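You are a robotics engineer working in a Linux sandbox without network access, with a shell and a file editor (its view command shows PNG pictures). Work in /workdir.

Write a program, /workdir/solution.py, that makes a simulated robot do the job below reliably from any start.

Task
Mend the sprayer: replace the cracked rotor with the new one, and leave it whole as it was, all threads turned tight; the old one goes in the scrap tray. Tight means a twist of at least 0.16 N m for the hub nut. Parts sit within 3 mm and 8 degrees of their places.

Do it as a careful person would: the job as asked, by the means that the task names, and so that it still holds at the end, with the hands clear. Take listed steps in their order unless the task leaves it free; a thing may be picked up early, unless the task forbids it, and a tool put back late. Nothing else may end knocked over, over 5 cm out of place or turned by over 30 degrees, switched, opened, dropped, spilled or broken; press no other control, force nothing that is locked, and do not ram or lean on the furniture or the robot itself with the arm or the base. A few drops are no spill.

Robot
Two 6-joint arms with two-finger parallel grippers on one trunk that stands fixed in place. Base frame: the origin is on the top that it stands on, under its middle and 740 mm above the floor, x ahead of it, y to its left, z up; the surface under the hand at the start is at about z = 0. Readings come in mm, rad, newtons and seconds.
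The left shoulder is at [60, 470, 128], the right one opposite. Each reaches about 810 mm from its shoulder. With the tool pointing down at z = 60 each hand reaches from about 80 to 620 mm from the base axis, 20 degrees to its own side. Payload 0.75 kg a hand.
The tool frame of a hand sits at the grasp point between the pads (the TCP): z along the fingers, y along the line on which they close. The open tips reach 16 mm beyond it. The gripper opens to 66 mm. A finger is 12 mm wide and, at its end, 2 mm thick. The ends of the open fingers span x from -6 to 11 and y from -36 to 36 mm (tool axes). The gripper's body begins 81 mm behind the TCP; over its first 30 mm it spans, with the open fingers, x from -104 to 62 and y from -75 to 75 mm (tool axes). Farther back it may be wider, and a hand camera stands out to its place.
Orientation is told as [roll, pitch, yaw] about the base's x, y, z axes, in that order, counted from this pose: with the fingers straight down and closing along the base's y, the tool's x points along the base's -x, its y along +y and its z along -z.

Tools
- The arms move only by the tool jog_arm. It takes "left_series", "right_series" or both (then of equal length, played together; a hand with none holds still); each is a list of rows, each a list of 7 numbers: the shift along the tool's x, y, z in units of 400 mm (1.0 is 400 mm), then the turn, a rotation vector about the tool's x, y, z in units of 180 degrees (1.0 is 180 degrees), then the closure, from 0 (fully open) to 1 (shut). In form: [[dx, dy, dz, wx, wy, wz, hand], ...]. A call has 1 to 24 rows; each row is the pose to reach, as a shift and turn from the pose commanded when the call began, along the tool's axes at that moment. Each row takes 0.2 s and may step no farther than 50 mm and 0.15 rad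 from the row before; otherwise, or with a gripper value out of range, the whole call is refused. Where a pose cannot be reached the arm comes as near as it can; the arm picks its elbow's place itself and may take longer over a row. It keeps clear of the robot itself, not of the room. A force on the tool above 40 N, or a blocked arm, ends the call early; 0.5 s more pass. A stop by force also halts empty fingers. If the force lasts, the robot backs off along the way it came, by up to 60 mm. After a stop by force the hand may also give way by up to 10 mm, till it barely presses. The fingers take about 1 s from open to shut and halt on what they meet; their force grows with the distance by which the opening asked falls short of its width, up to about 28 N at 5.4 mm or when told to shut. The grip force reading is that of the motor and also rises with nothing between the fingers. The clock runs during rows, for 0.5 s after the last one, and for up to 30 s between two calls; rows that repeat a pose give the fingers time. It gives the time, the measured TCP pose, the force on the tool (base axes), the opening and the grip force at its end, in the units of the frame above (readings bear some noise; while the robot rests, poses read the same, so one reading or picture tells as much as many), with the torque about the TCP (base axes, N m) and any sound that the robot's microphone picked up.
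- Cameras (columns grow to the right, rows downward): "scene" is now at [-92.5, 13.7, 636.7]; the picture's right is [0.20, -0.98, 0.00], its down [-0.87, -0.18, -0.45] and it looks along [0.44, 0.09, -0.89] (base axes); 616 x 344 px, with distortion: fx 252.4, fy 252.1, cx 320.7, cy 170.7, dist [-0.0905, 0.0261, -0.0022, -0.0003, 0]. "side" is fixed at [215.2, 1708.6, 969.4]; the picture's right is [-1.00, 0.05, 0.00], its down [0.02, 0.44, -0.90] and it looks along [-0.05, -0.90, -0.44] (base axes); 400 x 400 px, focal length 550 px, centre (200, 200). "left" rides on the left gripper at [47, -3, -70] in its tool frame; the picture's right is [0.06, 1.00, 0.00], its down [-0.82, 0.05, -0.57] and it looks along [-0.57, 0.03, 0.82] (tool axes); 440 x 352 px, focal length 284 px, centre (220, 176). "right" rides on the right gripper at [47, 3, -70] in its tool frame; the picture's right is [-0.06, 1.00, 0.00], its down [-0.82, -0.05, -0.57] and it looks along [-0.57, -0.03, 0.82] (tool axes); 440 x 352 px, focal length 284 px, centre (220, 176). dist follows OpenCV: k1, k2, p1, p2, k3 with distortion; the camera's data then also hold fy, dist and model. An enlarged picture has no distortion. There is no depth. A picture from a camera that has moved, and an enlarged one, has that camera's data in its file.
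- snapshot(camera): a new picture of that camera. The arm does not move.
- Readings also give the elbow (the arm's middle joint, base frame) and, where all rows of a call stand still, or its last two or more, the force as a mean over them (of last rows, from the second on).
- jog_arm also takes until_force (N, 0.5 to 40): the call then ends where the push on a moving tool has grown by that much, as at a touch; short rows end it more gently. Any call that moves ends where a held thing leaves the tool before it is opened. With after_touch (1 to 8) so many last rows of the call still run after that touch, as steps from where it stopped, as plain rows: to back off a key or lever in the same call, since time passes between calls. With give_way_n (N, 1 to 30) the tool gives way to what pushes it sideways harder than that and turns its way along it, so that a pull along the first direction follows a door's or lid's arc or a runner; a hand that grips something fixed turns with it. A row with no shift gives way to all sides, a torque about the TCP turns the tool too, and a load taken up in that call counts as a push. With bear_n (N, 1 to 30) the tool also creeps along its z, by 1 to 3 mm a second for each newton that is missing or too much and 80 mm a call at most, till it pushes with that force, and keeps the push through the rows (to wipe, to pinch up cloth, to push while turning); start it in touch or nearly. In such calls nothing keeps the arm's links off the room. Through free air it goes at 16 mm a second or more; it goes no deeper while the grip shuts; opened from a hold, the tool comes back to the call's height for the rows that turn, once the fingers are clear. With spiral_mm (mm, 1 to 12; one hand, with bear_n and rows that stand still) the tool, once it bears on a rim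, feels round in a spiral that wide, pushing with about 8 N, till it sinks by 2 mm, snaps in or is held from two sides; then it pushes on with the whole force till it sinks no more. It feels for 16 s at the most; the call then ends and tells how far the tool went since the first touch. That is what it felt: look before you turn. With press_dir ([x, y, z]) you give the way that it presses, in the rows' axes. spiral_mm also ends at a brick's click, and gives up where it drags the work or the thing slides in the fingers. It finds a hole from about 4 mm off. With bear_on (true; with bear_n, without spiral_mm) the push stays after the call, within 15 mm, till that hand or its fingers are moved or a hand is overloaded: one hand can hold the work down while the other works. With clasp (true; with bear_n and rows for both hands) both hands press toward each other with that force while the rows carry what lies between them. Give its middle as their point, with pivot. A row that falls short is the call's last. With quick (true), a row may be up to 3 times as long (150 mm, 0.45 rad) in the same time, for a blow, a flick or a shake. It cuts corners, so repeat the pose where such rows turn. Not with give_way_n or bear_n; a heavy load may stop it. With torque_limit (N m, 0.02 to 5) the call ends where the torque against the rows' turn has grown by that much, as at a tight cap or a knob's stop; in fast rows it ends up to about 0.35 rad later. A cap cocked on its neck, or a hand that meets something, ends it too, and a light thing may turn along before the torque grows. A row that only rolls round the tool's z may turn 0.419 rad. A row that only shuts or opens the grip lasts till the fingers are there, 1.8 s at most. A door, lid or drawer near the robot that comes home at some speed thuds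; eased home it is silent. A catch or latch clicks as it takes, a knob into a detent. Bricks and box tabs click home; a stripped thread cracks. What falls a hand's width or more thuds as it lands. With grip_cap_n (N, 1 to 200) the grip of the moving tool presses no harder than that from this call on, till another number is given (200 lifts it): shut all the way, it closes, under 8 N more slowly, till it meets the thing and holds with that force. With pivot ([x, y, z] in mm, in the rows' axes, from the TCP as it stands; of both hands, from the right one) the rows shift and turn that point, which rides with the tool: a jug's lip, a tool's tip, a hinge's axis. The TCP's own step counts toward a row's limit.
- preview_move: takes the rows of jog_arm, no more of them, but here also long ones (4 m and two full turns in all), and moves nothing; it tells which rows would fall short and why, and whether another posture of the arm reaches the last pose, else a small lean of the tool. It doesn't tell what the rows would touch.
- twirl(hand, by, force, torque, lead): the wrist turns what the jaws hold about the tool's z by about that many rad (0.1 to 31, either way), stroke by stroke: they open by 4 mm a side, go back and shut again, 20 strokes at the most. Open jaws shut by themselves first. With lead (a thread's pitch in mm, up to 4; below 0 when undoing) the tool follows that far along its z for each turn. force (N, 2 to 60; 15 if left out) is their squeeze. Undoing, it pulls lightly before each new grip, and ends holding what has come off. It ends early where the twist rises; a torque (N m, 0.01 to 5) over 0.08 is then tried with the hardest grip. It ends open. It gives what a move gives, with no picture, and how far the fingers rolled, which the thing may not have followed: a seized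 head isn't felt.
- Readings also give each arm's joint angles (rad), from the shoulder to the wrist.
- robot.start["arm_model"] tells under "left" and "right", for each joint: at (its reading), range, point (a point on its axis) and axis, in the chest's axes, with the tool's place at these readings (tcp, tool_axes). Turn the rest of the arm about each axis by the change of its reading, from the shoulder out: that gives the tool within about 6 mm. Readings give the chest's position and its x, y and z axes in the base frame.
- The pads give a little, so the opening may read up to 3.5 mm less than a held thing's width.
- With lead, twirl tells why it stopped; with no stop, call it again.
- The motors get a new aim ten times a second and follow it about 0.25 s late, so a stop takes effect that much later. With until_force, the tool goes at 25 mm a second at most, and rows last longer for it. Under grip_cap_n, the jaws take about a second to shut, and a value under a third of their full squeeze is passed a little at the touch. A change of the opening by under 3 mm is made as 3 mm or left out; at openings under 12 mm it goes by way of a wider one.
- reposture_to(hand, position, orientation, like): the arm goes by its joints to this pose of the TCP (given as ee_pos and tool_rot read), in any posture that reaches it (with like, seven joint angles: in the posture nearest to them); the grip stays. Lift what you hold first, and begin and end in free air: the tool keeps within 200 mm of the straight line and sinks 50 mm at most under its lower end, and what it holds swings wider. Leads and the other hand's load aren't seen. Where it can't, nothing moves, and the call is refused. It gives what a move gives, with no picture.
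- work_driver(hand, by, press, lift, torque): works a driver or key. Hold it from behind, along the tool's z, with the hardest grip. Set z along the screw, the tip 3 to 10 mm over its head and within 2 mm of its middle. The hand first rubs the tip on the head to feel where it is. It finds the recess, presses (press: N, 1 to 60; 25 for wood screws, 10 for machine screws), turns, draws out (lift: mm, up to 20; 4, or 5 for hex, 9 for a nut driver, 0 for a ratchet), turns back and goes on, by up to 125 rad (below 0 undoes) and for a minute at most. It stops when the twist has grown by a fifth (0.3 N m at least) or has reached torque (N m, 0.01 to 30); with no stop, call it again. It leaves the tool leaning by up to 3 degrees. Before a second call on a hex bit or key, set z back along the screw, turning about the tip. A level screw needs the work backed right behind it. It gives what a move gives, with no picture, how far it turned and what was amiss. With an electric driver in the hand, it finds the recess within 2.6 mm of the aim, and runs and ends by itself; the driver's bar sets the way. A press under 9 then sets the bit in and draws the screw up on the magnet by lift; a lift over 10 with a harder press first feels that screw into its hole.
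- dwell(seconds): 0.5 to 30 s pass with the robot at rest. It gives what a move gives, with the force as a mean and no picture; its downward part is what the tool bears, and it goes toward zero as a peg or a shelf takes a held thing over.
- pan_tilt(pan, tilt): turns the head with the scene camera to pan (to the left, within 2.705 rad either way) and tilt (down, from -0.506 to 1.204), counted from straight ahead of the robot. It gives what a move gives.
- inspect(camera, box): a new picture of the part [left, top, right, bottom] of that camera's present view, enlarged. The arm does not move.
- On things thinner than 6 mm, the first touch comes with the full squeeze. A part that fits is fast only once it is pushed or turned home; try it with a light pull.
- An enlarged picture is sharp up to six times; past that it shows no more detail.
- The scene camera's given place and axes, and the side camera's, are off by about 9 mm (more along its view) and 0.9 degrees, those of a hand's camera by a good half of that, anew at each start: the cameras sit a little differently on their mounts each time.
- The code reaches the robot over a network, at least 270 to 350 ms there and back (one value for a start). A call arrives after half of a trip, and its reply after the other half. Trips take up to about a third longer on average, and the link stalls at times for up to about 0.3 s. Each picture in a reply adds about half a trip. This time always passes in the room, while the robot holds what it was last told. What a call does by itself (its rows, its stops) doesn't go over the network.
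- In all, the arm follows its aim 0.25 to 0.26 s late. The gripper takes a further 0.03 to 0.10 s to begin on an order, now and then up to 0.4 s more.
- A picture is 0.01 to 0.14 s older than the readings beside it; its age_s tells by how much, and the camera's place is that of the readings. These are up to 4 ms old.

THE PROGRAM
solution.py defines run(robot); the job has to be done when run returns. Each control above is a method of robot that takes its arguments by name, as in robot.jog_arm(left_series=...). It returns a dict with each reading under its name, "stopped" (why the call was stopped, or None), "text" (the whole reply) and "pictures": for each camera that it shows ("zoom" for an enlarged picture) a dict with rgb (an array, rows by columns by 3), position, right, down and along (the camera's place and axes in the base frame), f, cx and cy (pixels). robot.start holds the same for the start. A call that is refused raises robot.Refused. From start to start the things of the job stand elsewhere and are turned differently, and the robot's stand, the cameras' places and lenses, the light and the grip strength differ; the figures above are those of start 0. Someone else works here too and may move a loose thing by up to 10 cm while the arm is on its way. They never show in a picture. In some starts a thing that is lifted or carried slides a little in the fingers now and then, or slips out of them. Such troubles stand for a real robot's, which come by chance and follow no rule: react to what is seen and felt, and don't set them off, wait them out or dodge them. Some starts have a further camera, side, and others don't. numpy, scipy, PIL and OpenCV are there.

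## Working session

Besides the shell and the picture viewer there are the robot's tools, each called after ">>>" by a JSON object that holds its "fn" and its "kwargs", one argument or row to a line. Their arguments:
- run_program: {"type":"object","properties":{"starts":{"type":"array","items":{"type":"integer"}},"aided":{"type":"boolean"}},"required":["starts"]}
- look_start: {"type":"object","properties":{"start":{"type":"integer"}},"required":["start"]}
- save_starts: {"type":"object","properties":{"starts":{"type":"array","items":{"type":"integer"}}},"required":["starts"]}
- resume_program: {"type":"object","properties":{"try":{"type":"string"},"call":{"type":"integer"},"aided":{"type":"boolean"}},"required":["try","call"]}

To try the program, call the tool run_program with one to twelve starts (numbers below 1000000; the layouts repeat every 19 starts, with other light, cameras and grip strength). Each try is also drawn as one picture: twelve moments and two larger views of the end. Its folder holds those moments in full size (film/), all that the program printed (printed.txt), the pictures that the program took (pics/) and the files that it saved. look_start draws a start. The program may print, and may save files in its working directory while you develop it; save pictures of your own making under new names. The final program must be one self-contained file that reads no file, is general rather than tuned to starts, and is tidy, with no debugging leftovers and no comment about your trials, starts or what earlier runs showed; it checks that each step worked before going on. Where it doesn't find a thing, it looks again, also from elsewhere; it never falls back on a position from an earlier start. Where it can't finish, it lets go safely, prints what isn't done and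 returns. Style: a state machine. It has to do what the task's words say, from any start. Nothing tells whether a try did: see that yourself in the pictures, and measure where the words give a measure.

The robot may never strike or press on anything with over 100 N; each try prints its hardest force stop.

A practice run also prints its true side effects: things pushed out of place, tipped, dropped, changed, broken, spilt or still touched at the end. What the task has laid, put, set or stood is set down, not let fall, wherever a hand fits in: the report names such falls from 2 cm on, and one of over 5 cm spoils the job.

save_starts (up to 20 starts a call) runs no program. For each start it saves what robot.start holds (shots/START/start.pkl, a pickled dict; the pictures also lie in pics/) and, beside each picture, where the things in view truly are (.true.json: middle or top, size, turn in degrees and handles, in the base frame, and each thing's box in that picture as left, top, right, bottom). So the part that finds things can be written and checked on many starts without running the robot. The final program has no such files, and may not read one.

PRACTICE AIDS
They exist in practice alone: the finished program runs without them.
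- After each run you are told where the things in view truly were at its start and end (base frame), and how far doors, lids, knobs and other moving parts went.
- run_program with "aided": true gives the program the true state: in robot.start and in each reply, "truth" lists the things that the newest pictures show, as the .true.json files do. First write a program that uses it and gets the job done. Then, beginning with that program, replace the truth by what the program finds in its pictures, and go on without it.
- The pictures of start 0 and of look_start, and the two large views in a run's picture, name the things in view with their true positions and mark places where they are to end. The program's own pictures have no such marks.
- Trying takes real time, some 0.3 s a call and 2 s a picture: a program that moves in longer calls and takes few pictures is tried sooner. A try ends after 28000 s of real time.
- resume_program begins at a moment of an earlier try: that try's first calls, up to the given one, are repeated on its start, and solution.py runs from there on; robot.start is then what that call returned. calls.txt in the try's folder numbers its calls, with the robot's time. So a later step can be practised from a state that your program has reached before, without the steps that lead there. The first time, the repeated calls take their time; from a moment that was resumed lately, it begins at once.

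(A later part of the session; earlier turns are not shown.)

```bash
cd /workdir && sed -n 420,860p solution.py
```

```text
        change = least_squares(lambda c: np.r_[misfit(flat(moved(camera, c))), 0.03 * c], np.zeros(6),
                               max_nfev=12, **options).x
        return moved(camera, change)

    grid = np.fft.fftfreq(256, 1 / 256)
    radius = np.hypot(grid[:, None], grid)
    dotted = (radius > DOT_PITCH * (DOT_RINGS[0] - 0.5)) & (radius < DOT_PITCH * (DOT_RINGS[-1] + 0.5))
    rings = np.fft.rfft2(np.where(dotted, np.cos(TURN * radius / DOT_PITCH), -0.5))
    tilts, reach, guesses = np.radians(2.0) * np.arange(-doubt, doubt + 1), 12 + 8 * doubt, []
    for tilt in itertools.product(tilts, tilts, [0]):
        camera = view.camera.turned(tilt, disc.p)
        for scale in 1 + 0.025 * np.arange(-doubt - 1, doubt + 2):
            cells = np.clip(np.round(flat(camera) * scale + 128), 0, 255).astype(int)
            image = np.zeros((256, 256))
            image[cells[:, 0], cells[:, 1]] = 1
            score = np.fft.irfft2(np.fft.rfft2(image) * rings)[128 - reach:129 + reach, 128 - reach:129 + reach]
            shift = np.array([*np.unravel_index(score.argmax(), score.shape), reach]) - reach
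            guesses.append((score.max(), Pose(disc.p + scale * (camera.p - disc.p) - disc.R @ shift, camera.R)))
    model = np.concatenate([DOT_PITCH * k * np.exp(1j * np.arange(dots_in_ring(k)) * TURN / dots_in_ring(k))
                            for k in DOT_RINGS])
    model = cKDTree(np.c_[model.real, model.imag])
    turns = np.radians(np.arange(-180, 180, 0.25) if doubt > 2 else np.arange(-20, 20, 0.25))
    for _, camera in sorted(guesses, key=lambda guess: -guess[0])[:6]:
        for slack in (0.6, 0.4, 0.25):
            ring = np.clip(np.round(np.linalg.norm(flat(camera), axis=1) / DOT_PITCH), DOT_RINGS[0], DOT_RINGS[-1])
            camera = refine(camera, lambda dots: np.linalg.norm(dots, axis=1) - ring * DOT_PITCH,
                            loss='cauchy', f_scale=slack)
        angles = np.arctan2(*flat(camera).T[::-1])
        turn = turns[np.cos(dots_in_ring(ring) * (angles + turns[:, None])).sum(1).argmax()]
        camera = camera.turned(UP * turn, disc.p)
        for slack in (1.5, 0.8, 0.5):
            gap, match = model.query(flat(camera))
            camera = refine(camera, lambda dots: (dots - model.data[match])[gap < slack].ravel())
        if (model.query(flat(camera))[0] < 0.5).sum() > 0.9 * len(pixels):
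            return camera
    return None


def border(view, mask, clear):
    """The pixels on the edge of a mask, away from what is hidden, and the normals that point out of it."""
    contours = cv2.findContours(mask.astype(np.uint8), cv2.RETR_LIST, cv2.CHAIN_APPROX_NONE)[0]
    points = np.vstack([np.zeros((0, 2), int)] + [contour[:, 0] for contour in contours if len(contour) > 20])
    points = points[(points > 4).all(1) & (points < view.size - 5).all(1) & view.sample(clear, points)]
    slope = np.gradient(cv2.GaussianBlur(mask.astype(np.float32), (0, 0), 1.8))
    normals = -np.stack(slope[::-1], axis=-1)[points[:, 1], points[:, 0]]
    normals /= np.linalg.norm(normals, axis=1, keepdims=True) + 1e-9
    return points + 0.5 * normals, normals


def steepest(view, points, normals, reach):
    """The strongest change of colour along each normal, where there is one."""
    offsets = np.arange(-reach - 0.75, reach + 0.76, 0.25)
    across = (points[:, None] + offsets[:, None] * normals[:, None])[..., ::-1].transpose(2, 0, 1)
    smooth = np.sqrt(cv2.GaussianBlur(view.rgb.astype(np.float32), (0, 0), 0.7) + 20)
    colours = np.stack([map_coordinates(smooth[..., k], across, order=1, mode='nearest') for k in range(3)], axis=-1)
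    steps = np.linalg.norm(colours[:, 6:] - colours[:, :-6], axis=2)
    return (points + offsets[steps.argmax(1) + 3, None] * normals)[steps.max(1) > 0.5]


def outside(view, pixels, part, pose):
    """How far these pixels lie outside the part's silhouette, in pixels."""
    camera = pose.inv() @ view.camera
    rays = view.rays(pixels, camera)
    depth = (np.array(part.levels) - camera.p[2]) / np.where(abs(rays[:, 2:]) < 1e-3, 1e-3, rays[:, 2:])
    distance = part.sections(camera.p[0] + depth * rays[:, :1], camera.p[1] + depth * rays[:, 1:2])
    return np.where(depth > 1, distance * view.K[0, 0] / np.maximum(depth, 1), 1e3).min(1)


def silhouette(view, part, pose):
    """The mask of the part at this pose."""
    corners = pose.apply(list(itertools.product(*[(-h, h) for h in part.half], (0, part.levels[-1]))))
    in_front = view.camera.inv().apply(corners)[:, 2].min() > 5
    box = view.project(corners) if in_front else np.array([(0, 0), view.size])
    low, high = (np.clip(corner, 0, view.size).astype(int) for corner in (box.min(0) - 6, box.max(0) + 6))
    mask = np.zeros(view.size[::-1], bool)
    if (high - low > 6).all():
        count = (high - low) // 3
        centres = [first + (np.arange(n) + 0.5) * (last - first) / n - 0.5 for first, last, n in zip(low, high, count)]
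        gaps = outside(view, np.stack(np.meshgrid(*centres), axis=-1).reshape(-1, 2), part, pose)
        gaps = cv2.resize(np.clip(gaps, -6, 6).reshape(count[::-1]), tuple(high - low))
        mask[low[1]:high[1], low[0]:high[0]] = gaps < 0
    return mask


# The shares of the outline that lies on an edge, of the silhouette that has the part's colour and of the same
# just outside it; play is how far the part could shift without leaving those edges.
Sighting = namedtuple('Sighting', 'pose edged fill spill play')


def fit_part(view, part, guess, doubt, covers=()):
    """Fit the part's silhouette to the picture; doubt holds the guess's errors along and about the part's axes."""
    mask, clear = view.mask(part.colour), view.clear(covers)
    middle, doubt = Pose(UP * part.levels[-1] / 2), np.array(doubt, float)
    per_mm = view.K[0, 0] / np.linalg.norm(guess.p - view.camera.p)

    def placed(change):
        return guess @ middle @ Pose(change[:3] * doubt[:3], rotation(change[3:] * doubt[3:])) @ middle.inv()

    def refine(change, pixels, slack):
        def misfit(trial):
            gaps = outside(view, pixels, part, placed(trial)) / slack
            return np.r_[gaps / np.sqrt(1 + gaps ** 2) * max(0.7, slack / 3), trial]

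        pixels = pixels[abs(outside(view, pixels, part, placed(change))) < 2.5 * slack][::2]
        return least_squares(misfit, change, max_nfev=12, ftol=1e-4).x if len(pixels) > 10 else change

    def polish(change):
        for reach, slack in ((4, 2.0), (2.5, 1.0), (2, 0.8)):
            outline = border(view, silhouette(view, part, placed(change)), clear)
            change = refine(change, steepest(view, *outline, reach), slack)
        pose = placed(change)
        shape = silhouette(view, part, pose)
        points, normals = border(view, shape, clear)
        edges = steepest(view, points, normals, 3.5)
        edges = edges[abs(outside(view, edges, part, pose)) < 1.2]
        pulls = np.clip([outside(view, edges, part, pose.shifted(step))
                         - outside(view, edges, part, pose.shifted(-step)) for step in np.eye(3)[:2]], -20, 20)
        play = 10 / np.sqrt(np.linalg.eigvalsh(pulls @ pulls.T)[0] + 0.01)
        around = distance_transform_edt(~shape)
        body, rim = shape & clear, (around > 2) & (around < 7) & clear
        return Sighting(pose, len(edges) / max(len(points), 40), mask[body].sum() / max(body.sum(), 1),
                        mask[rim].sum() / max(rim.sum(), 1), play)

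    edge, change = border(view, mask, clear)[0], np.zeros(6)
    for slack in sorted({max(6.0, doubt[0] * per_mm), max(6.0, 4 * per_mm), max(3.0, 1.5 * per_mm)}, reverse=True):
        change = refine(change, edge, slack)
    sighting = polish(change)
    return sighting if sighting.edged > 0.85 else max(sighting, polish(np.zeros(6)), key=lambda each: each.edged)


def footprints(view, part, around, reach, covers, count=3):
    """The most likely level poses of the part within reach of a point, by its colour and footprint."""
    cell, margin = (2.0 if part.half[0] < 50 else 4.0), part.half[0] + 12
    size = 2 * int((reach + margin) / cell) + 1
    corner = around + (-(size // 2) * cell, -(size // 2) * cell, 0.6 * part.levels[-1])
    evidence = view.plan((2.0 * view.mask(part.colour) - 1) * view.clear(covers), corner, cell, size)
    axis = np.arange(-int(margin / cell), int(margin / cell) + 1) * cell
    spots = axis + 1j * axis[:, None]
    headings = np.radians(np.arange(0, 180, 3)) if is_long(part) else np.zeros(1)
    scores = []
    for heading in headings:
        local = (spots * np.exp(-1j * heading))[..., None]
        gap = part.sections(local.real, local.imag).min(-1)
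        inner, rim = gap < 0, (gap > 3) & (gap < 12)
        scores.append(cv2.filter2D(evidence, -1, (inner / inner.sum() - 0.5 * rim / rim.sum()).astype(np.float32),
                                   borderType=cv2.BORDER_CONSTANT))
    best, which, poses = np.max(scores, axis=0), np.argmax(scores, axis=0), []
    rows, columns = np.indices(best.shape)
    best[np.hypot(rows - size // 2, columns - size // 2) * cell > reach] = -1
    while len(poses) < count and best.max() > 0.2:
        row, column = np.unravel_index(best.argmax(), best.shape)
        poses.append(upright((corner[0] + column * cell, corner[1] + row * cell, around[2]),
                             headings[which[row, column]]))
        best[np.hypot(rows - row, columns - column) * cell < part.half[1] + 10] = -1
    return poses


def slid_poses(view, part, pose, tool, covers, count=4):
    """The poses to which a held part has most likely slid, by its colour in the picture."""
    pixels = np.moveaxis(np.indices(view.size // 8), 0, -1).reshape(-1, 2) * 8 + 4
    evidence = view.sample(view.clear(covers), pixels) * (2 * view.sample(view.mask(part.colour), pixels) - 1)
    turns, pads = (0, -0.15, 0.15, -0.3, 0.3), tool.apply((0, 0, PAD_Z))
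    slides = [tool.R[:, 0] * ahead - UP * down for ahead in (0, -6, 6, -12, 12) for down in (0, 4, 8, 12, 16)]
    poses = [pose.turned(pose.R[:, 2] * spin).shifted(slide).turned(tool.R[:, 1] * tilt, pads)
             for slide, tilt, spin in itertools.product(slides, turns, turns if is_long(part) else [0])]
    return sorted(poses, key=lambda each: -evidence[outside(view, pixels, part, each) < 0].sum())[:count]


def ring_spots(view):
    """Where the red ring may be, the spots with most wood and yellow around them first."""
    _, _, stats, centres = cv2.connectedComponentsWithStats((view.mask('red') & view.clear()).astype(np.uint8))
    spots = view.ground(centres[1:][stats[1:, cv2.CC_STAT_AREA] >= 8], RING.seat + 5)
    spots[:, 2] = DISC_Z
    warmth = np.array([view.plan(view.mask('warm'), spot - (130, 130, 0), 4.0, 65).mean() for spot in spots])
    return [spots[i] for i in np.argsort(-warmth)[:3] if warmth[i] > 0.05]


# ---------------------------------------------------------------- moving

STILL = ((0, 0, 0), (0, 0, 0))


class Chain:
    """The kinematics of one arm."""

    def __init__(self, start, side):
        model = start['arm_model'][side]
        chest = Pose(start['chest position'], frame(*start['chest axes']))
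        self.used = [i for i, (low, high) in enumerate(model['range']) if high > low]
        self.at = np.array(model['at'])[self.used]
        self.low, self.high = np.array(model['range'])[self.used].T
        self.points = chest.apply(np.array(model['point'])[self.used])
        self.axes = np.array(model['axis'])[self.used] @ chest.R.T
        self.axes /= np.linalg.norm(self.axes, axis=1, keepdims=True)
        self.tool = chest @ Pose(model['tcp'], frame(*model['tool_axes']))

    def forward(self, joints, with_jacobian=False):
        link, axes, points = Pose(), [], []
        for axis, point, turn in zip(self.axes, self.points, rotation(self.axes * (joints - self.at)[:, None])):
            axes.append(link.R @ axis)
            points.append(link.apply(point))
            link = link @ Pose(point - turn @ point, turn)
        tool = link @ self.tool
        if with_jacobian:
            return tool, np.hstack([np.cross(axes, tool.p - np.array(points)) / 200, axes]).T
        return tool

    def inverse(self, goal, joints):
        for _ in range(30):
            tool, jacobian = self.forward(joints, True)
            error = np.r_[(goal.p - tool.p) / 200, rotvec(goal.R @ tool.R.T)]
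            if abs(error).max() < 1e-4:
                return joints
            step = np.linalg.solve(jacobian.T @ jacobian + 1e-5 * np.eye(6), jacobian.T @ error)
            joints = joints + step * min(1, 0.4 / abs(step).max())
        return None


class Arm:
    """One arm with its camera. It learns the errors of its joint readings and of its camera's mount."""

    # Joint offsets, shift and turn of the camera on its mount, shift and turn of the disc from where it first seemed.
    ERRORS = np.r_[[0.03] * 6, 4.5, 4.0, 6.0, [0.006] * 3, 30.0, 30.0, 4.0, 0.1]

    def __init__(self, robot, side):
        self.robot, self.side = robot, side
        self.chain = Chain(robot.start, side)
        self.shoulder = self.chain.points[1]
        self.outward, self.sense = np.sign(self.shoulder[1]), np.sign(self.chain.axes[0, 2])
        self.inward = -self.outward * np.pi / 2
        self.errors, self.nudge, self.balance = np.zeros(len(self.ERRORS)), Pose(), np.array([1.0, 1.0, 120.0])
        self.open_view, self.fingers, self.first_disc, self.disc_fits = None, [], Pose(), []
        self.closure, self.part, self.hold, self.held_width = 0.0, None, None, 0.0
        self.note(robot.start)
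        self.mount = self.reading.inv() @ camera_pose(robot.start['pictures'][side])

    def note(self, reply):
        side = self.side
        turn = Rotation.from_euler('xyz', reply[side + '_tool_rot']).as_matrix()
        self.reading = Pose(reply[side + '_ee_pos'], turn @ FLIP)
        self.joints = np.array(reply[side + '_joint angles'])[self.chain.used]
        self.opening = reply[side + '_opening']
        self.force, self.moment = np.array(reply[side + '_ft_force']), np.array(reply[side + '_moment'])
        self.stopped = reply.get('stopped')
        self.refresh()

    def refresh(self):
        self.pose = self.nudge @ self.corrected(self, self.errors)

    def corrected(self, state, errors):
        bend = self.chain.forward(state.joints + errors[:6]) @ self.chain.forward(state.joints).inv()
        return bend @ state.reading

    def mount_of(self, view, errors=None):
        errors = self.errors if errors is None else errors
        return view.mount.turned(errors[9:12], CAMERA).shifted(errors[6:9])

    def camera_of(self, view):
        return self.nudge @ self.corrected(view, self.errors) @ self.mount_of(view)

    def look(self):
        """A new picture, taken once the arm is at rest; with a nearly straight elbow it sways for a while."""
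        at_rest = self.joints[2] > 0.55
        for _ in range(4):
            if not at_rest:
                self.note(self.robot.dwell(seconds=1.5))
            picture = self.robot.snapshot(camera=self.side)['pictures'][self.side]
            before, self.reading = self.reading, camera_pose(picture) @ self.mount.inv()
            at_rest = np.linalg.norm(self.reading.p - before.p) < 2.8
            if at_rest:
                break
        self.refresh()
        return View(picture, self)

    def zoom(self, view, point, radius):
        """A new picture of the part of the present view that shows a sphere around a point."""
        share = radius * view.K[0, 0] / np.linalg.norm(point - view.camera.p) / (view.size[1] / 2)
        half = view.size / 2 * min(share, 1)
        middle = np.clip(view.project(point)[0], half, view.size - half)
        box = [int(value) for value in (*(middle - half), *(middle + half))]
        return View(self.robot.inspect(camera=self.side, box=box)['pictures']['zoom'], self)

    def disc(self, errors=None):
        """Where the disc lies for this arm."""
        errors = self.errors if errors is None else errors
        return self.first_disc.shifted(errors[12:15]).turned(UP * errors[15])

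    def finger_gaps(self, errors):
        """How far the finger edges were seen from where these errors put them, in pixels."""
        mount, gaps = self.mount_of(self.open_view, errors), []
        for edge, pixels in self.fingers:
            first, _, normal = edge_normal(self.open_view, edge, mount)
            gaps.append((pixels - first) @ normal)
        return np.concatenate(gaps)

    def calibrate(self):
        """Find the errors that best explain the finger edges and all sights of the disc."""
        def misfit(scaled):
            errors = scaled * self.ERRORS
            gaps = [scaled, np.arcsinh(self.finger_gaps(errors)) / 1.2]
            for view, seen in self.disc_fits:
                error = self.disc(errors).inv() @ self.corrected(view, errors) @ self.mount_of(view, errors) @ seen
                gaps += [error.p / 0.7, rotvec(error.R) / 0.005]
            return np.concatenate(gaps)

        self.errors = least_squares(misfit, self.errors / self.ERRORS, max_nfev=30).x * self.ERRORS
        self.refresh()

    def anchor(self, nudge):
        """Set the step from this arm's own frame to the work frame."""
        self.nudge = Pose(nudge.p, frame(*nudge.R.T))
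        self.refresh()

    def solve(self, goal, joints=None):
        """The joint readings for a pose in the work frame, near the given ones; None if out of reach."""
        joints = self.joints if joints is None else joints
        rest = self.reading.inv() @ self.chain.forward(self.joints)
        found = self.chain.inverse(self.nudge.inv() @ goal @ rest, joints + self.errors[:6])
        if found is None:
            return None
        found = found - self.errors[:6]
        low, high = self.chain.low + (0.04, 0.04, 0.16, 0.04, 0.04, 0.04), self.chain.high - 0.04
        within = (found > np.minimum(low, self.joints - 0.02)) & (found < np.maximum(high, self.joints + 0.02))
        return found if within.all() else None

    def posture(self, goal):
        """The joint readings for a pose anywhere, with the elbow up; None if out of reach."""
        bearing = np.arctan2(*(goal.p - self.shoulder)[1::-1])
        swing, roll = self.sense * bearing, self.sense * wrap(bearing - goal.heading)
        return self.solve(goal, np.array([swing, 0.3, 1.5, 0, 1.3, roll]))

    def at_ease(self, goal):
        """Whether the arm reaches this pose with some bend left in the elbow and some roll in the wrist."""
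        joints = self.posture(goal)
        return joints is not None and joints[2] > 0.38 and abs(joints[-1]) < 2.85

    def trace(self, legs):
        """The joint readings along legs of (start, goal, turn); None if some pose is out of reach."""
        joints, traced = self.joints, []
        for leg in legs:
            traced.append([])
            for p, R in zip(*line(*leg)):
                before, joints = joints, self.solve(Pose(p, R), joints)
                if joints is None:
                    return None
                traced[-1] += list(np.linspace(before, joints, int(abs(joints - before)[2] / 0.14) + 2)[1:])
        return traced

    def send(self, steps, **options):
        """Run rows of (shift, turn) in the tool's axes."""
        rows = [[float(value) for value in (*np.divide(shift, 400), *np.divide(turn, np.pi), self.closure)]
                for shift, turn in steps]
        self.note(self.robot.jog_arm(**{self.side + '_series': rows}, **options))

    def follow(self, traced):
        origin = self.chain.forward(self.joints)
        for leg in traced:
            for first in range(0, len(leg), 22):
                poses = [self.chain.forward(joints) for joints in leg[first:first + 22]]
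                steps = [origin.inv() @ pose for pose in poses]
                self.send([(step.p, rotvec(step.R)) for step in steps])
                origin = poses[-1]
                self.check_hold()
                if self.stopped:
                    raise Trouble('the %s arm was stopped: %s' % (self.side, self.stopped))

    def shift(self, shift, turn=(0, 0, 0), step=10.0, **options):
        """A short straight move, given in the work frame's axes."""
        shift, turn = np.array(shift, float) @ self.pose.R, np.array(turn, float) @ self.pose.R
        count = int(min(np.ceil(max(np.linalg.norm(shift) / step, np.linalg.norm(turn) / 0.1, 1)), 24))
        self.send([(shift * i / count, turn * i / count) for i in range(1, count + 1)], **options)

    def toward(self, goal, gain=1.0, **options):
        self.shift(gain * (goal.p - self.pose.p), gain * rotvec(goal.R @ self.pose.R.T), **options)

    def settle(self, goal, across, along):
        """Work off what sag and friction leave between the tool and the goal, unless it rests on something."""
        for _ in range(6):
            gap, turn = goal.p - self.pose.p, np.linalg.norm(rotvec(goal.R @ self.pose.R.T))
            if span(gap) < across and abs(gap[2]) < along and turn < 0.025 or self.force[2] > 8:
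                return
            before, guard = self.pose.p, {'until_force': 18} if np.linalg.norm(gap) > 8 else {}
            self.toward(goal.at_height(before[2]) if abs(gap[2]) < along else goal, 0.75, **guard)
            self.check_hold()
            if guard and np.linalg.norm(self.pose.p - before) < 1.5:
                return

    def roll(self, angle, step=0.4, rest=0, **options):
        count = int(np.ceil(abs(angle) / step))
        self.send([((0, 0, 0), (0, 0, angle * min(i + 1, count) / count)) for i in range(count + rest)], **options)

    def press(self, force, rows, **options):
        """Creep along a force, given in the work frame's axes, till the tool bears it."""
        size = float(np.linalg.norm(force))
        self.send([STILL] * rows, bear_n=size, press_dir=(force @ self.pose.R / size).tolist(), **options)

    def grip(self, closure):
        self.closure = closure
        self.send([STILL] * 2)

    def release(self, closure=0.0):
        self.part = self.hold = None
        self.grip(closure)

    @property
    def load(self):
        """The pose of the held part."""
        return self.pose @ self.hold

    @property
    def lost_hold(self):
        return self.part is not None and self.opening < self.held_width - 14

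    def check_hold(self):
        if self.lost_hold:
            raise Trouble('the %s slipped out of the %s hand' % (self.part.name, self.side))

    @property
    def load_height(self):
        """The height of the held part's lower end."""
        return self.load.apply(spine(self.part))[:, 2].min()

    def points(self):
        """Points on the hand and, with room for a slide, under what it holds, in the tool frame."""
        if not self.part:
            return HAND_POINTS
        length, width = self.part.half
        corners = [(x, y, -8) for x in np.linspace(-length, length, 2 + length // 12) for y in (-width, width)]
        return np.vstack([HAND_POINTS, self.hold.apply(corners)])


def moves(leg):
    start, goal, _ = leg
    return np.linalg.norm(goal.p - start.p) > 0.5 or start.R is not goal.R


class Room:
    """How high things may stand on each spot of the table: lines of sight to the table top carve the space."""

    CELL, CORNER, SHAPE = 10.0, np.array([-300.0, -700.0]), (120, 140)
    TALL, LOW, FOOT = 280.0, 35.0, 110.0
```

```bash
cd /workdir && sed -n 860,1270p solution.py
```

```text
    TALL, LOW, FOOT = 280.0, 35.0, 110.0

    def __init__(self):
        self.spots = self.CORNER + np.moveaxis(np.indices(self.SHAPE), 0, -1) * self.CELL
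        self.carved = np.full(self.SHAPE, self.TALL)
        self.mast = np.where(self.distance((0, 0)) < 40, 700.0, 0.0)
        self.views, self.tray, self.sprayer, self.sprayer_top = [], None, None, NUT.seat + NUT.levels[-1]
        self.update()

    def distance(self, point):
        return distances(self.spots, point)

    def rebuild(self):
        self.carved[:] = self.TALL
        for view in self.views:
            if view.arm.disc_fits:
                view.camera = view.arm.camera_of(view)
                self.carve(view)
        self.update()

    def learn(self, view):
        self.carve(view)
        self.update()

    def carve(self, view):
        free = ((view.mask('table') | view.mask('blue')) & view.clear()).astype(np.uint8)
        free = cv2.erode(free, np.ones((5, 5), np.uint8)) > 0
        flat = self.spots.reshape(-1, 2)
        for z in np.arange(0, min(self.TALL, view.camera.p[2] - 60), 10.0):
            seen = view.sample(free, view.project(np.c_[flat, np.full(len(flat), z)])).reshape(self.SHAPE)
            self.carved[seen] = np.minimum(self.carved[seen], z)

    def update(self):
        heights = self.carved.copy()
        if self.sprayer:
            local = abs((self.spots - self.sprayer.p[:2]) @ self.sprayer.R[:2, :2])
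            radius = self.distance(self.sprayer.p)
            heights[radius < 135] = np.minimum(heights[radius < 135], DISC_Z + 5)
            heights[(local[..., 0] < 135) & (local[..., 1] < 22)] = RING.seat
            heights[radius < 22] = self.sprayer_top
        self.heights = maximum_filter(np.maximum(heights, self.mast), size=5)

    def set_sprayer_top(self, height):
        self.sprayer_top = height
        self.update()

    def occupy(self, point, radius):
        spots = self.distance(point) < radius
        self.carved[spots] = np.maximum(self.carved[spots], self.LOW)
        self.update()

    def cells(self, points):
        cells = np.clip(np.round((points[..., :2] - self.CORNER) / self.CELL), 0, np.array(self.SHAPE) - 1).astype(int)
        return cells[..., 0], cells[..., 1]

    def intrusion(self, points, floor=LOW, margin=16):
        """How deep these points reach into what may stand there; the last axis but one is a body."""
        depths = np.maximum(self.heights[self.cells(points)], floor) + margin - points[..., 2]
        return np.clip(depths.max(-1, initial=0), 0, 100)

    def crowding(self, arm, tool, opening=FULL_OPENING):
        """A cost for how far the hand at this pose reaches into sprayer, tray, its own foot and the rest."""
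        fingers, body = tool.apply(finger_points(opening)), tool.apply(HAND_POINTS[HAND_POINTS[:, 2] < -30])
        radius = distances(fingers, self.sprayer.p)
        off_board = (abs(self.sprayer.inv().apply(fingers)[:, :2]) - BOARD_HALF).max(1)
        solids = [(off_board, BOARD_TOP), (radius - TUB_RADIUS, DISC_Z), (radius - SPINDLE.half[0], STUD_TOP)]
        if self.tray:
            solids.append((abs(tray_sections(*self.tray.inv().apply(fingers).T[:2]) + 2) - 2, TRAY.levels[-1]))
        in_solid = max(np.minimum(3 - gap, top + 2 - fingers[:, 2]).max() for gap, top in solids)
        in_foot = self.FOOT - distances(tool.apply(RAIL_POINTS), arm.shoulder).min()
        tips = fingers[(fingers[:, 2] < self.LOW) & (off_board > 25)]
        body = body[distances(body, arm.shoulder) > self.FOOT + 25]
        return (30 * max(in_solid, 0) + 10 * max(in_foot, 0) + self.intrusion(body, 0, 6)
                + np.clip(self.carved[self.cells(tips)] - tips[:, 2], 0, 20).sum() / 12)

    def route(self, arm, goal):
        """Joint readings along the lowest short way to the goal that keeps hand and load clear."""
        start, body, ways = arm.pose, arm.points(), []
        shortest = wrap(goal.heading - start.heading)
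        end = arm.posture(goal)
        if end is None:
            raise Trouble('the %s arm cannot reach that far' % arm.side)
        swing, *_, roll = end - arm.joints
        turn = shortest + TURN * np.round((arm.sense * (swing - roll) - shortest) / TURN)
        around = (start.p + goal.p) / 2 + [(x, y, 0) for x, y in itertools.product(range(-180, 181, 45), repeat=2)]
        for height, stop in itertools.product((0, 90, 125, 160, 195, 250, 325), [None, start.p, goal.p, *around]):
            if 0 < height <= min(start.p[2], goal.p[2]):
                continue
            first, last = (pose.at_height(max(pose.p[2], height)) for pose in (start, goal))
            stops = [] if stop is None else [Pose((*stop[:2], pose.p[2]), pose.R) for pose in (first, last)]
            poses = [start, first, *stops, last, goal]
            legs = [(a, b, turn if i == len(poses) // 2 - 1 else 0.0) for i, (a, b) in enumerate(zip(poses, poses[1:]))]
            ways.append((sum(np.linalg.norm(leg[1].p - leg[0].p) + 30 for leg in filter(moves, legs)), legs))
        best, least = None, np.inf
        for length, legs in sorted(ways, key=lambda way: way[0]):
            if length >= least:
                break
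            # The first and the last leg are vertical, and so meet nothing.
            cost = length + 20 * sum(self.intrusion(p[:, None] + body @ R.transpose(0, 2, 1)).sum()
                                     for p, R in (line(*leg) for leg in filter(moves, legs[1:-1])))
            traced = arm.trace(filter(moves, legs)) if cost < least else None
            if traced is not None:
                best, least = traced, cost
        if best is None:
            raise Trouble('the %s arm finds no way there' % arm.side)
        return best

    def travel(self, arm, goal):
        arm.follow(self.route(arm, goal))

    def open_space(self):
        """The distance of each spot from the nearest one that is not bare table."""
        return distance_transform_edt(self.carved == 0) * self.CELL


# ---------------------------------------------------------------- the job

# How far a guess may be off, along and about the part's axes.
ON_TABLE = (12, 12, 4, 0.01, 0.01, 0.4)
ON_SPINDLE = (2, 2, 4, 0.01, 0.01, 0.4)
IN_HAND = (3, 1.5, 4, 0.025, 0.06, 0.3)
FALLEN = (20, 15, 20, 0.15, 0.3, 0.3)

# A stroke of the wrist on the nut, and the last joint's reading at its ends.
STROKE, ROLL_END = 5.2, 2.6

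# The twist readings (N m, joint friction included) that count as tight and that end the turning.
TIGHT, AT_STOP = 0.27, 0.42

# High stands for a hand: x, distance to its own side and tilt.
HIGH = 325.0
REST_STAND = (220, 340, 0.3)
TABLE_STANDS = [(260, 230, 0.25), (120, 270, 0.3), REST_STAND, (350, 360, 0.3)]
SPRAYER_STANDS = [(260, 130, -0.1), (360, 180, -0.15), (170, 170, -0.1)]

GOALS = {OLD: 'put the cracked rotor in the tray', NEW: 'fit the new rotor', RING: 'refit the thrust ring',
         NUT: 'refit and tighten the hub nut'}
RETRIES, MOST_STATES = 5, 80


def convincing(sighting):
    return sighting.edged > 0.55 and sighting.fill > 0.6 and sighting.spill < 0.5


class Job:
    """The state machine: each state does one step, checks it and returns the next state."""

    def __init__(self, robot):
        self.left, self.right = Arm(robot, 'left'), Arm(robot, 'right')
        self.mishaps = (Trouble, robot.Refused, ValueError, np.linalg.LinAlgError)
        self.room, self.disc, self.rotor_heading = Room(), None, None
        self.places, self.shapes = {}, {part: part for part in (NUT, RING, OLD, NEW, TRAY)}
        self.unseen, self.fallen, self.done = set(), set(), set()
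        self.failed_grips, self.nut_started = [], False

    def run(self):
        state, troubles = self.survey, Counter()
        for _ in range(MOST_STATES):
            try:
                state = state()
            except self.mishaps as trouble:
                print('%s: %s' % (state.__name__, trouble))
                troubles[state] += 1
                if troubles[state] > RETRIES:
                    break
                state = self.recover
            if state is None:
                print('The sprayer is mended.')
                return
        self.give_up()

    # ---- states

    def survey(self):
        for arm in (self.right, self.left):
            self.learn_camera(arm)
        self.learn_arm(self.right)
        self.withdraw(self.right)
        self.learn_arm(self.left)
        for view in self.room.views:
            part = NEW if view.arm is self.left else TRAY
            if part not in self.places:
                self.spot(view, part, view.ground([view.size / 2], 0)[0], 400)
        for part in (OLD, RING, NUT):
            self.places[part] = self.disc.at_height(part.seat)
        if not any(self.spot(view, OLD, self.places[OLD].p, 6) for view in self.room.views[:-4:-1]):
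            raise Trouble('the cracked rotor is not seen on the sprayer')
        self.rotor_heading = self.places[OLD].heading
        self.room.sprayer = upright(self.disc.p, self.rotor_heading)
        self.room.update()
        return self.unscrew_nut

    def unscrew_nut(self):
        arm = self.left
        for _ in range(14):
            height = self.grip_nut(arm, -ROLL_END)
            low = arm.pose.p[2]
            arm.roll(-STROKE, rest=4, bear_n=3, press_dir=[0, 0, -1])
            if height > THREAD_START - 3 and arm.pose.p[2] < low + 10:
                self.pull(arm)
            if arm.pose.p[2] > low + 5:
                self.lift(arm)
                return self.park_nut
            self.leave_nut(arm)
        raise Trouble('the nut does not come off')

    def park_nut(self):
        self.room.set_sprayer_top(STUD_TOP)
        self.park(self.left, NUT)
        return self.decide

    def park_ring(self):
        self.park(self.left, RING)
        return self.scrap_old_rotor

    def scrap_old_rotor(self):
        arm = self.right
        self.withdraw(self.left)
        self.find(arm, TRAY)
        self.take(arm, OLD)
        for _ in range(4):
            tray = self.places[TRAY]
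            self.room.travel(arm, self.best_goal(arm, self.tray_floor(), 70).shifted(UP * 70))
            if not self.spot(self.look_at_load(arm), TRAY, tray.p, 130):
                self.find(arm, TRAY)
            if span(self.places[TRAY].p - tray.p) < 12 and self.turn_between(TRAY, tray) < 0.06:
                break
        else:
            raise Trouble('the tray is not seen twice in the same place')
        arm.toward(self.best_goal(arm, self.tray_floor(), 0, arm.pose.heading).shifted(UP * 70))
        self.set_down(arm, self.tray_floor())
        self.find(arm, TRAY)
        ends = (self.places[TRAY].inv() @ self.places[OLD]).apply(spine(OLD))
        if (abs(ends) > (150, 52, 18)).any():
            raise Trouble('the cracked rotor does not lie in the tray')
        self.done.add(OLD)
        return self.fit_new_rotor

    def fit_new_rotor(self):
        self.withdraw(self.right)
        if not self.left.part:
            self.find(self.left, NEW)
        self.take(self.left, NEW)
        if self.shapes[NEW] is not NEW:
            raise Trouble('the new rotor has fallen over')
        if span(self.left.hold.inv().p) > 35:
            return self.park_new_rotor
        self.fit_on_spindle(self.left)
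        return self.decide

    def park_new_rotor(self):
        """A rotor taken by a blade is laid where its hub can be gripped."""
        self.park(self.left, NEW)
        return self.fit_new_rotor

    def straighten_rotor(self):
        arm = self.left
        self.grasp(arm, NEW)
        arm.shift((0, 0, 0), UP * wrap(self.rotor_heading - arm.load.heading, np.pi))
        self.leave_on_spindle(arm)
        return self.decide

    def fit_ring(self):
        self.take(self.left, RING)
        self.fit_on_spindle(self.left)
        return self.start_nut

    def start_nut(self):
        arm = self.left
        self.nut_started = False
        self.take(arm, NUT)
        if self.held_in_line(arm):
            self.insert(arm, self.disc.at_height(THREAD_START), STUD_TOP, self.heading_for_roll(arm, ROLL_END))
        if not self.held_in_line(arm):
            return self.park_nut
        arm.roll(STROKE, step=0.25, rest=2, bear_n=4)
        low = arm.pose.p[2]
        self.pull(arm)
        if arm.pose.p[2] > low + 5:
            raise Trouble('the thread did not catch')
        self.leave_nut(arm)
        self.nut_started = True
        return self.tighten_nut

    def tighten_nut(self):
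        arm = self.left
        for _ in range(12):
            near_seat = self.grip_nut(arm, ROLL_END) < NUT.seat + 2.5
            arm.roll(STROKE, step=0.22 if near_seat else 0.4, bear_n=2, torque_limit=0.15)
            twist = self.snug(arm) if arm.stopped else 0.0
            self.leave_nut(arm)
            if twist > TIGHT:
                self.confirm(arm, NUT, 6)
                if not self.seated(NUT):
                    break
                print('The hub nut is on its seat, tightened to a reading of %.2f N m.' % twist)
                self.done.add(NUT)
                return self.check
        self.nut_started = False
        raise Trouble('the nut does not get tight on its seat')

    def check(self):
        arm = self.left
        arm.grip(0.0)
        self.room.travel(arm, self.lookout_over(arm, self.disc.at_height(180), self.rotor_heading))
        self.confirm(arm, NEW, 6)
        if self.rotor_askew():
            return self.straighten_rotor
        self.withdraw(arm)
        return None

    def recover(self):
        """Free the hands, and find what has slipped out or was not seen in its place."""
        for arm in (self.left, self.right):
            if arm.lost_hold:
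                self.places[arm.part] = upright(arm.load.at_height(0).p, arm.load.heading)
                self.unseen.add(arm.part)
                arm.release()
            elif arm.part and self.on_spindle(arm.load.p) and arm.load.p[2] < STUD_TOP:
                self.touch_down(arm, arm.pose.shifted(UP * (arm.part.seat - arm.load.p[2])))
                self.places[arm.part] = upright(arm.load.p, arm.load.heading)
                arm.release()
            if arm.pose.p[2] < 165:
                arm.shift(UP * (170 - arm.pose.p[2]), until_force=25)
        self.fallen |= self.unseen & ({OLD, NEW} - self.done)
        for part in list(self.unseen):
            arm, other = (self.right, self.left) if part in (OLD, TRAY) else (self.left, self.right)
            self.withdraw(other)
            self.find(arm, part)
        return self.decide

    def decide(self):
        """Go to the first step that is still open."""
        if self.rotor_heading is None:
            return self.survey
        if self.mounted(NUT) and not self.nut_started:
            return self.unscrew_nut
        if OLD not in self.done:
            if not self.parked(NUT):
                return self.park_nut
            return self.scrap_old_rotor if self.parked(RING) else self.park_ring
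        if NEW not in self.done:
            return self.fit_new_rotor
        if RING not in self.done:
            return self.straighten_rotor if self.rotor_askew() and not self.left.part else self.fit_ring
        if not self.mounted(NUT):
            return self.start_nut
        return self.check if NUT in self.done else self.tighten_nut

    def give_up(self):
        """Set down what the hands hold, move them clear and say what is left."""
        for arm in (self.left, self.right):
            for step in (self.put_away, self.put_down_here, self.withdraw):
                try:
                    step(arm)
                except self.mishaps as trouble:
                    print('%s: %s' % (step.__name__, trouble))
        left = [goal for part, goal in GOALS.items() if part not in self.done]
        print('Not done: %s.' % ', '.join(left or ['the final check']))

    def put_away(self, arm):
        if arm.part and not arm.lost_hold:
            self.park(arm, arm.part)

    def put_down_here(self, arm):
        if arm.part and not arm.lost_hold:
            self.touch_down(arm, arm.pose.shifted(-UP * arm.load.p[2]))
        arm.release()

    # ---- where things stand

    def on_spindle(self, point):
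        return span(point - self.disc.p) < 8 and point[2] > DISC_Z

    def mounted(self, part):
        return part in self.places and self.on_spindle(self.places[part].p)

    def parked(self, part):
        return part in self.places and self.places[part].p[2] < 10

    def seated(self, part):
        pose = self.places[part]
        return span(pose.p - self.disc.p) < 2.5 and abs(pose.p[2] - part.seat) < 2.5

    def turn_between(self, part, pose):
        """How far a long part is turned from a pose."""
        return abs(wrap(self.places[part].heading - pose.heading, np.pi)) if is_long(part) else 0.0

    def rotor_askew(self):
        return self.turn_between(NEW, self.room.sprayer) > 0.06

    def tray_floor(self):
        return self.places[TRAY].shifted(UP * TRAY_FLOOR)

    # ---- getting to know the cameras, the arms and the room

    def lookouts(self, arm, stands):
        """High poses from which a hand sees its side of the table."""
        choices = [[downward((x, arm.outward * y, HIGH), arm.inward, tilt - less) for less in (0, 0.1, 0.2, 0.3)]
                   for x, y, tilt in stands]
        return [next(filter(arm.at_ease, poses), poses[-1]) for poses in choices]

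    def withdraw(self, arm):
        rest, = self.lookouts(arm, [REST_STAND])
        if np.linalg.norm(rest.p - arm.pose.p) > 30:
            self.room.travel(arm, rest)

    def learn_camera(self, arm):
        """Colour balance and mount of a hand camera, from pictures of the table."""
        views = []
        arm.grip(0.0)
```

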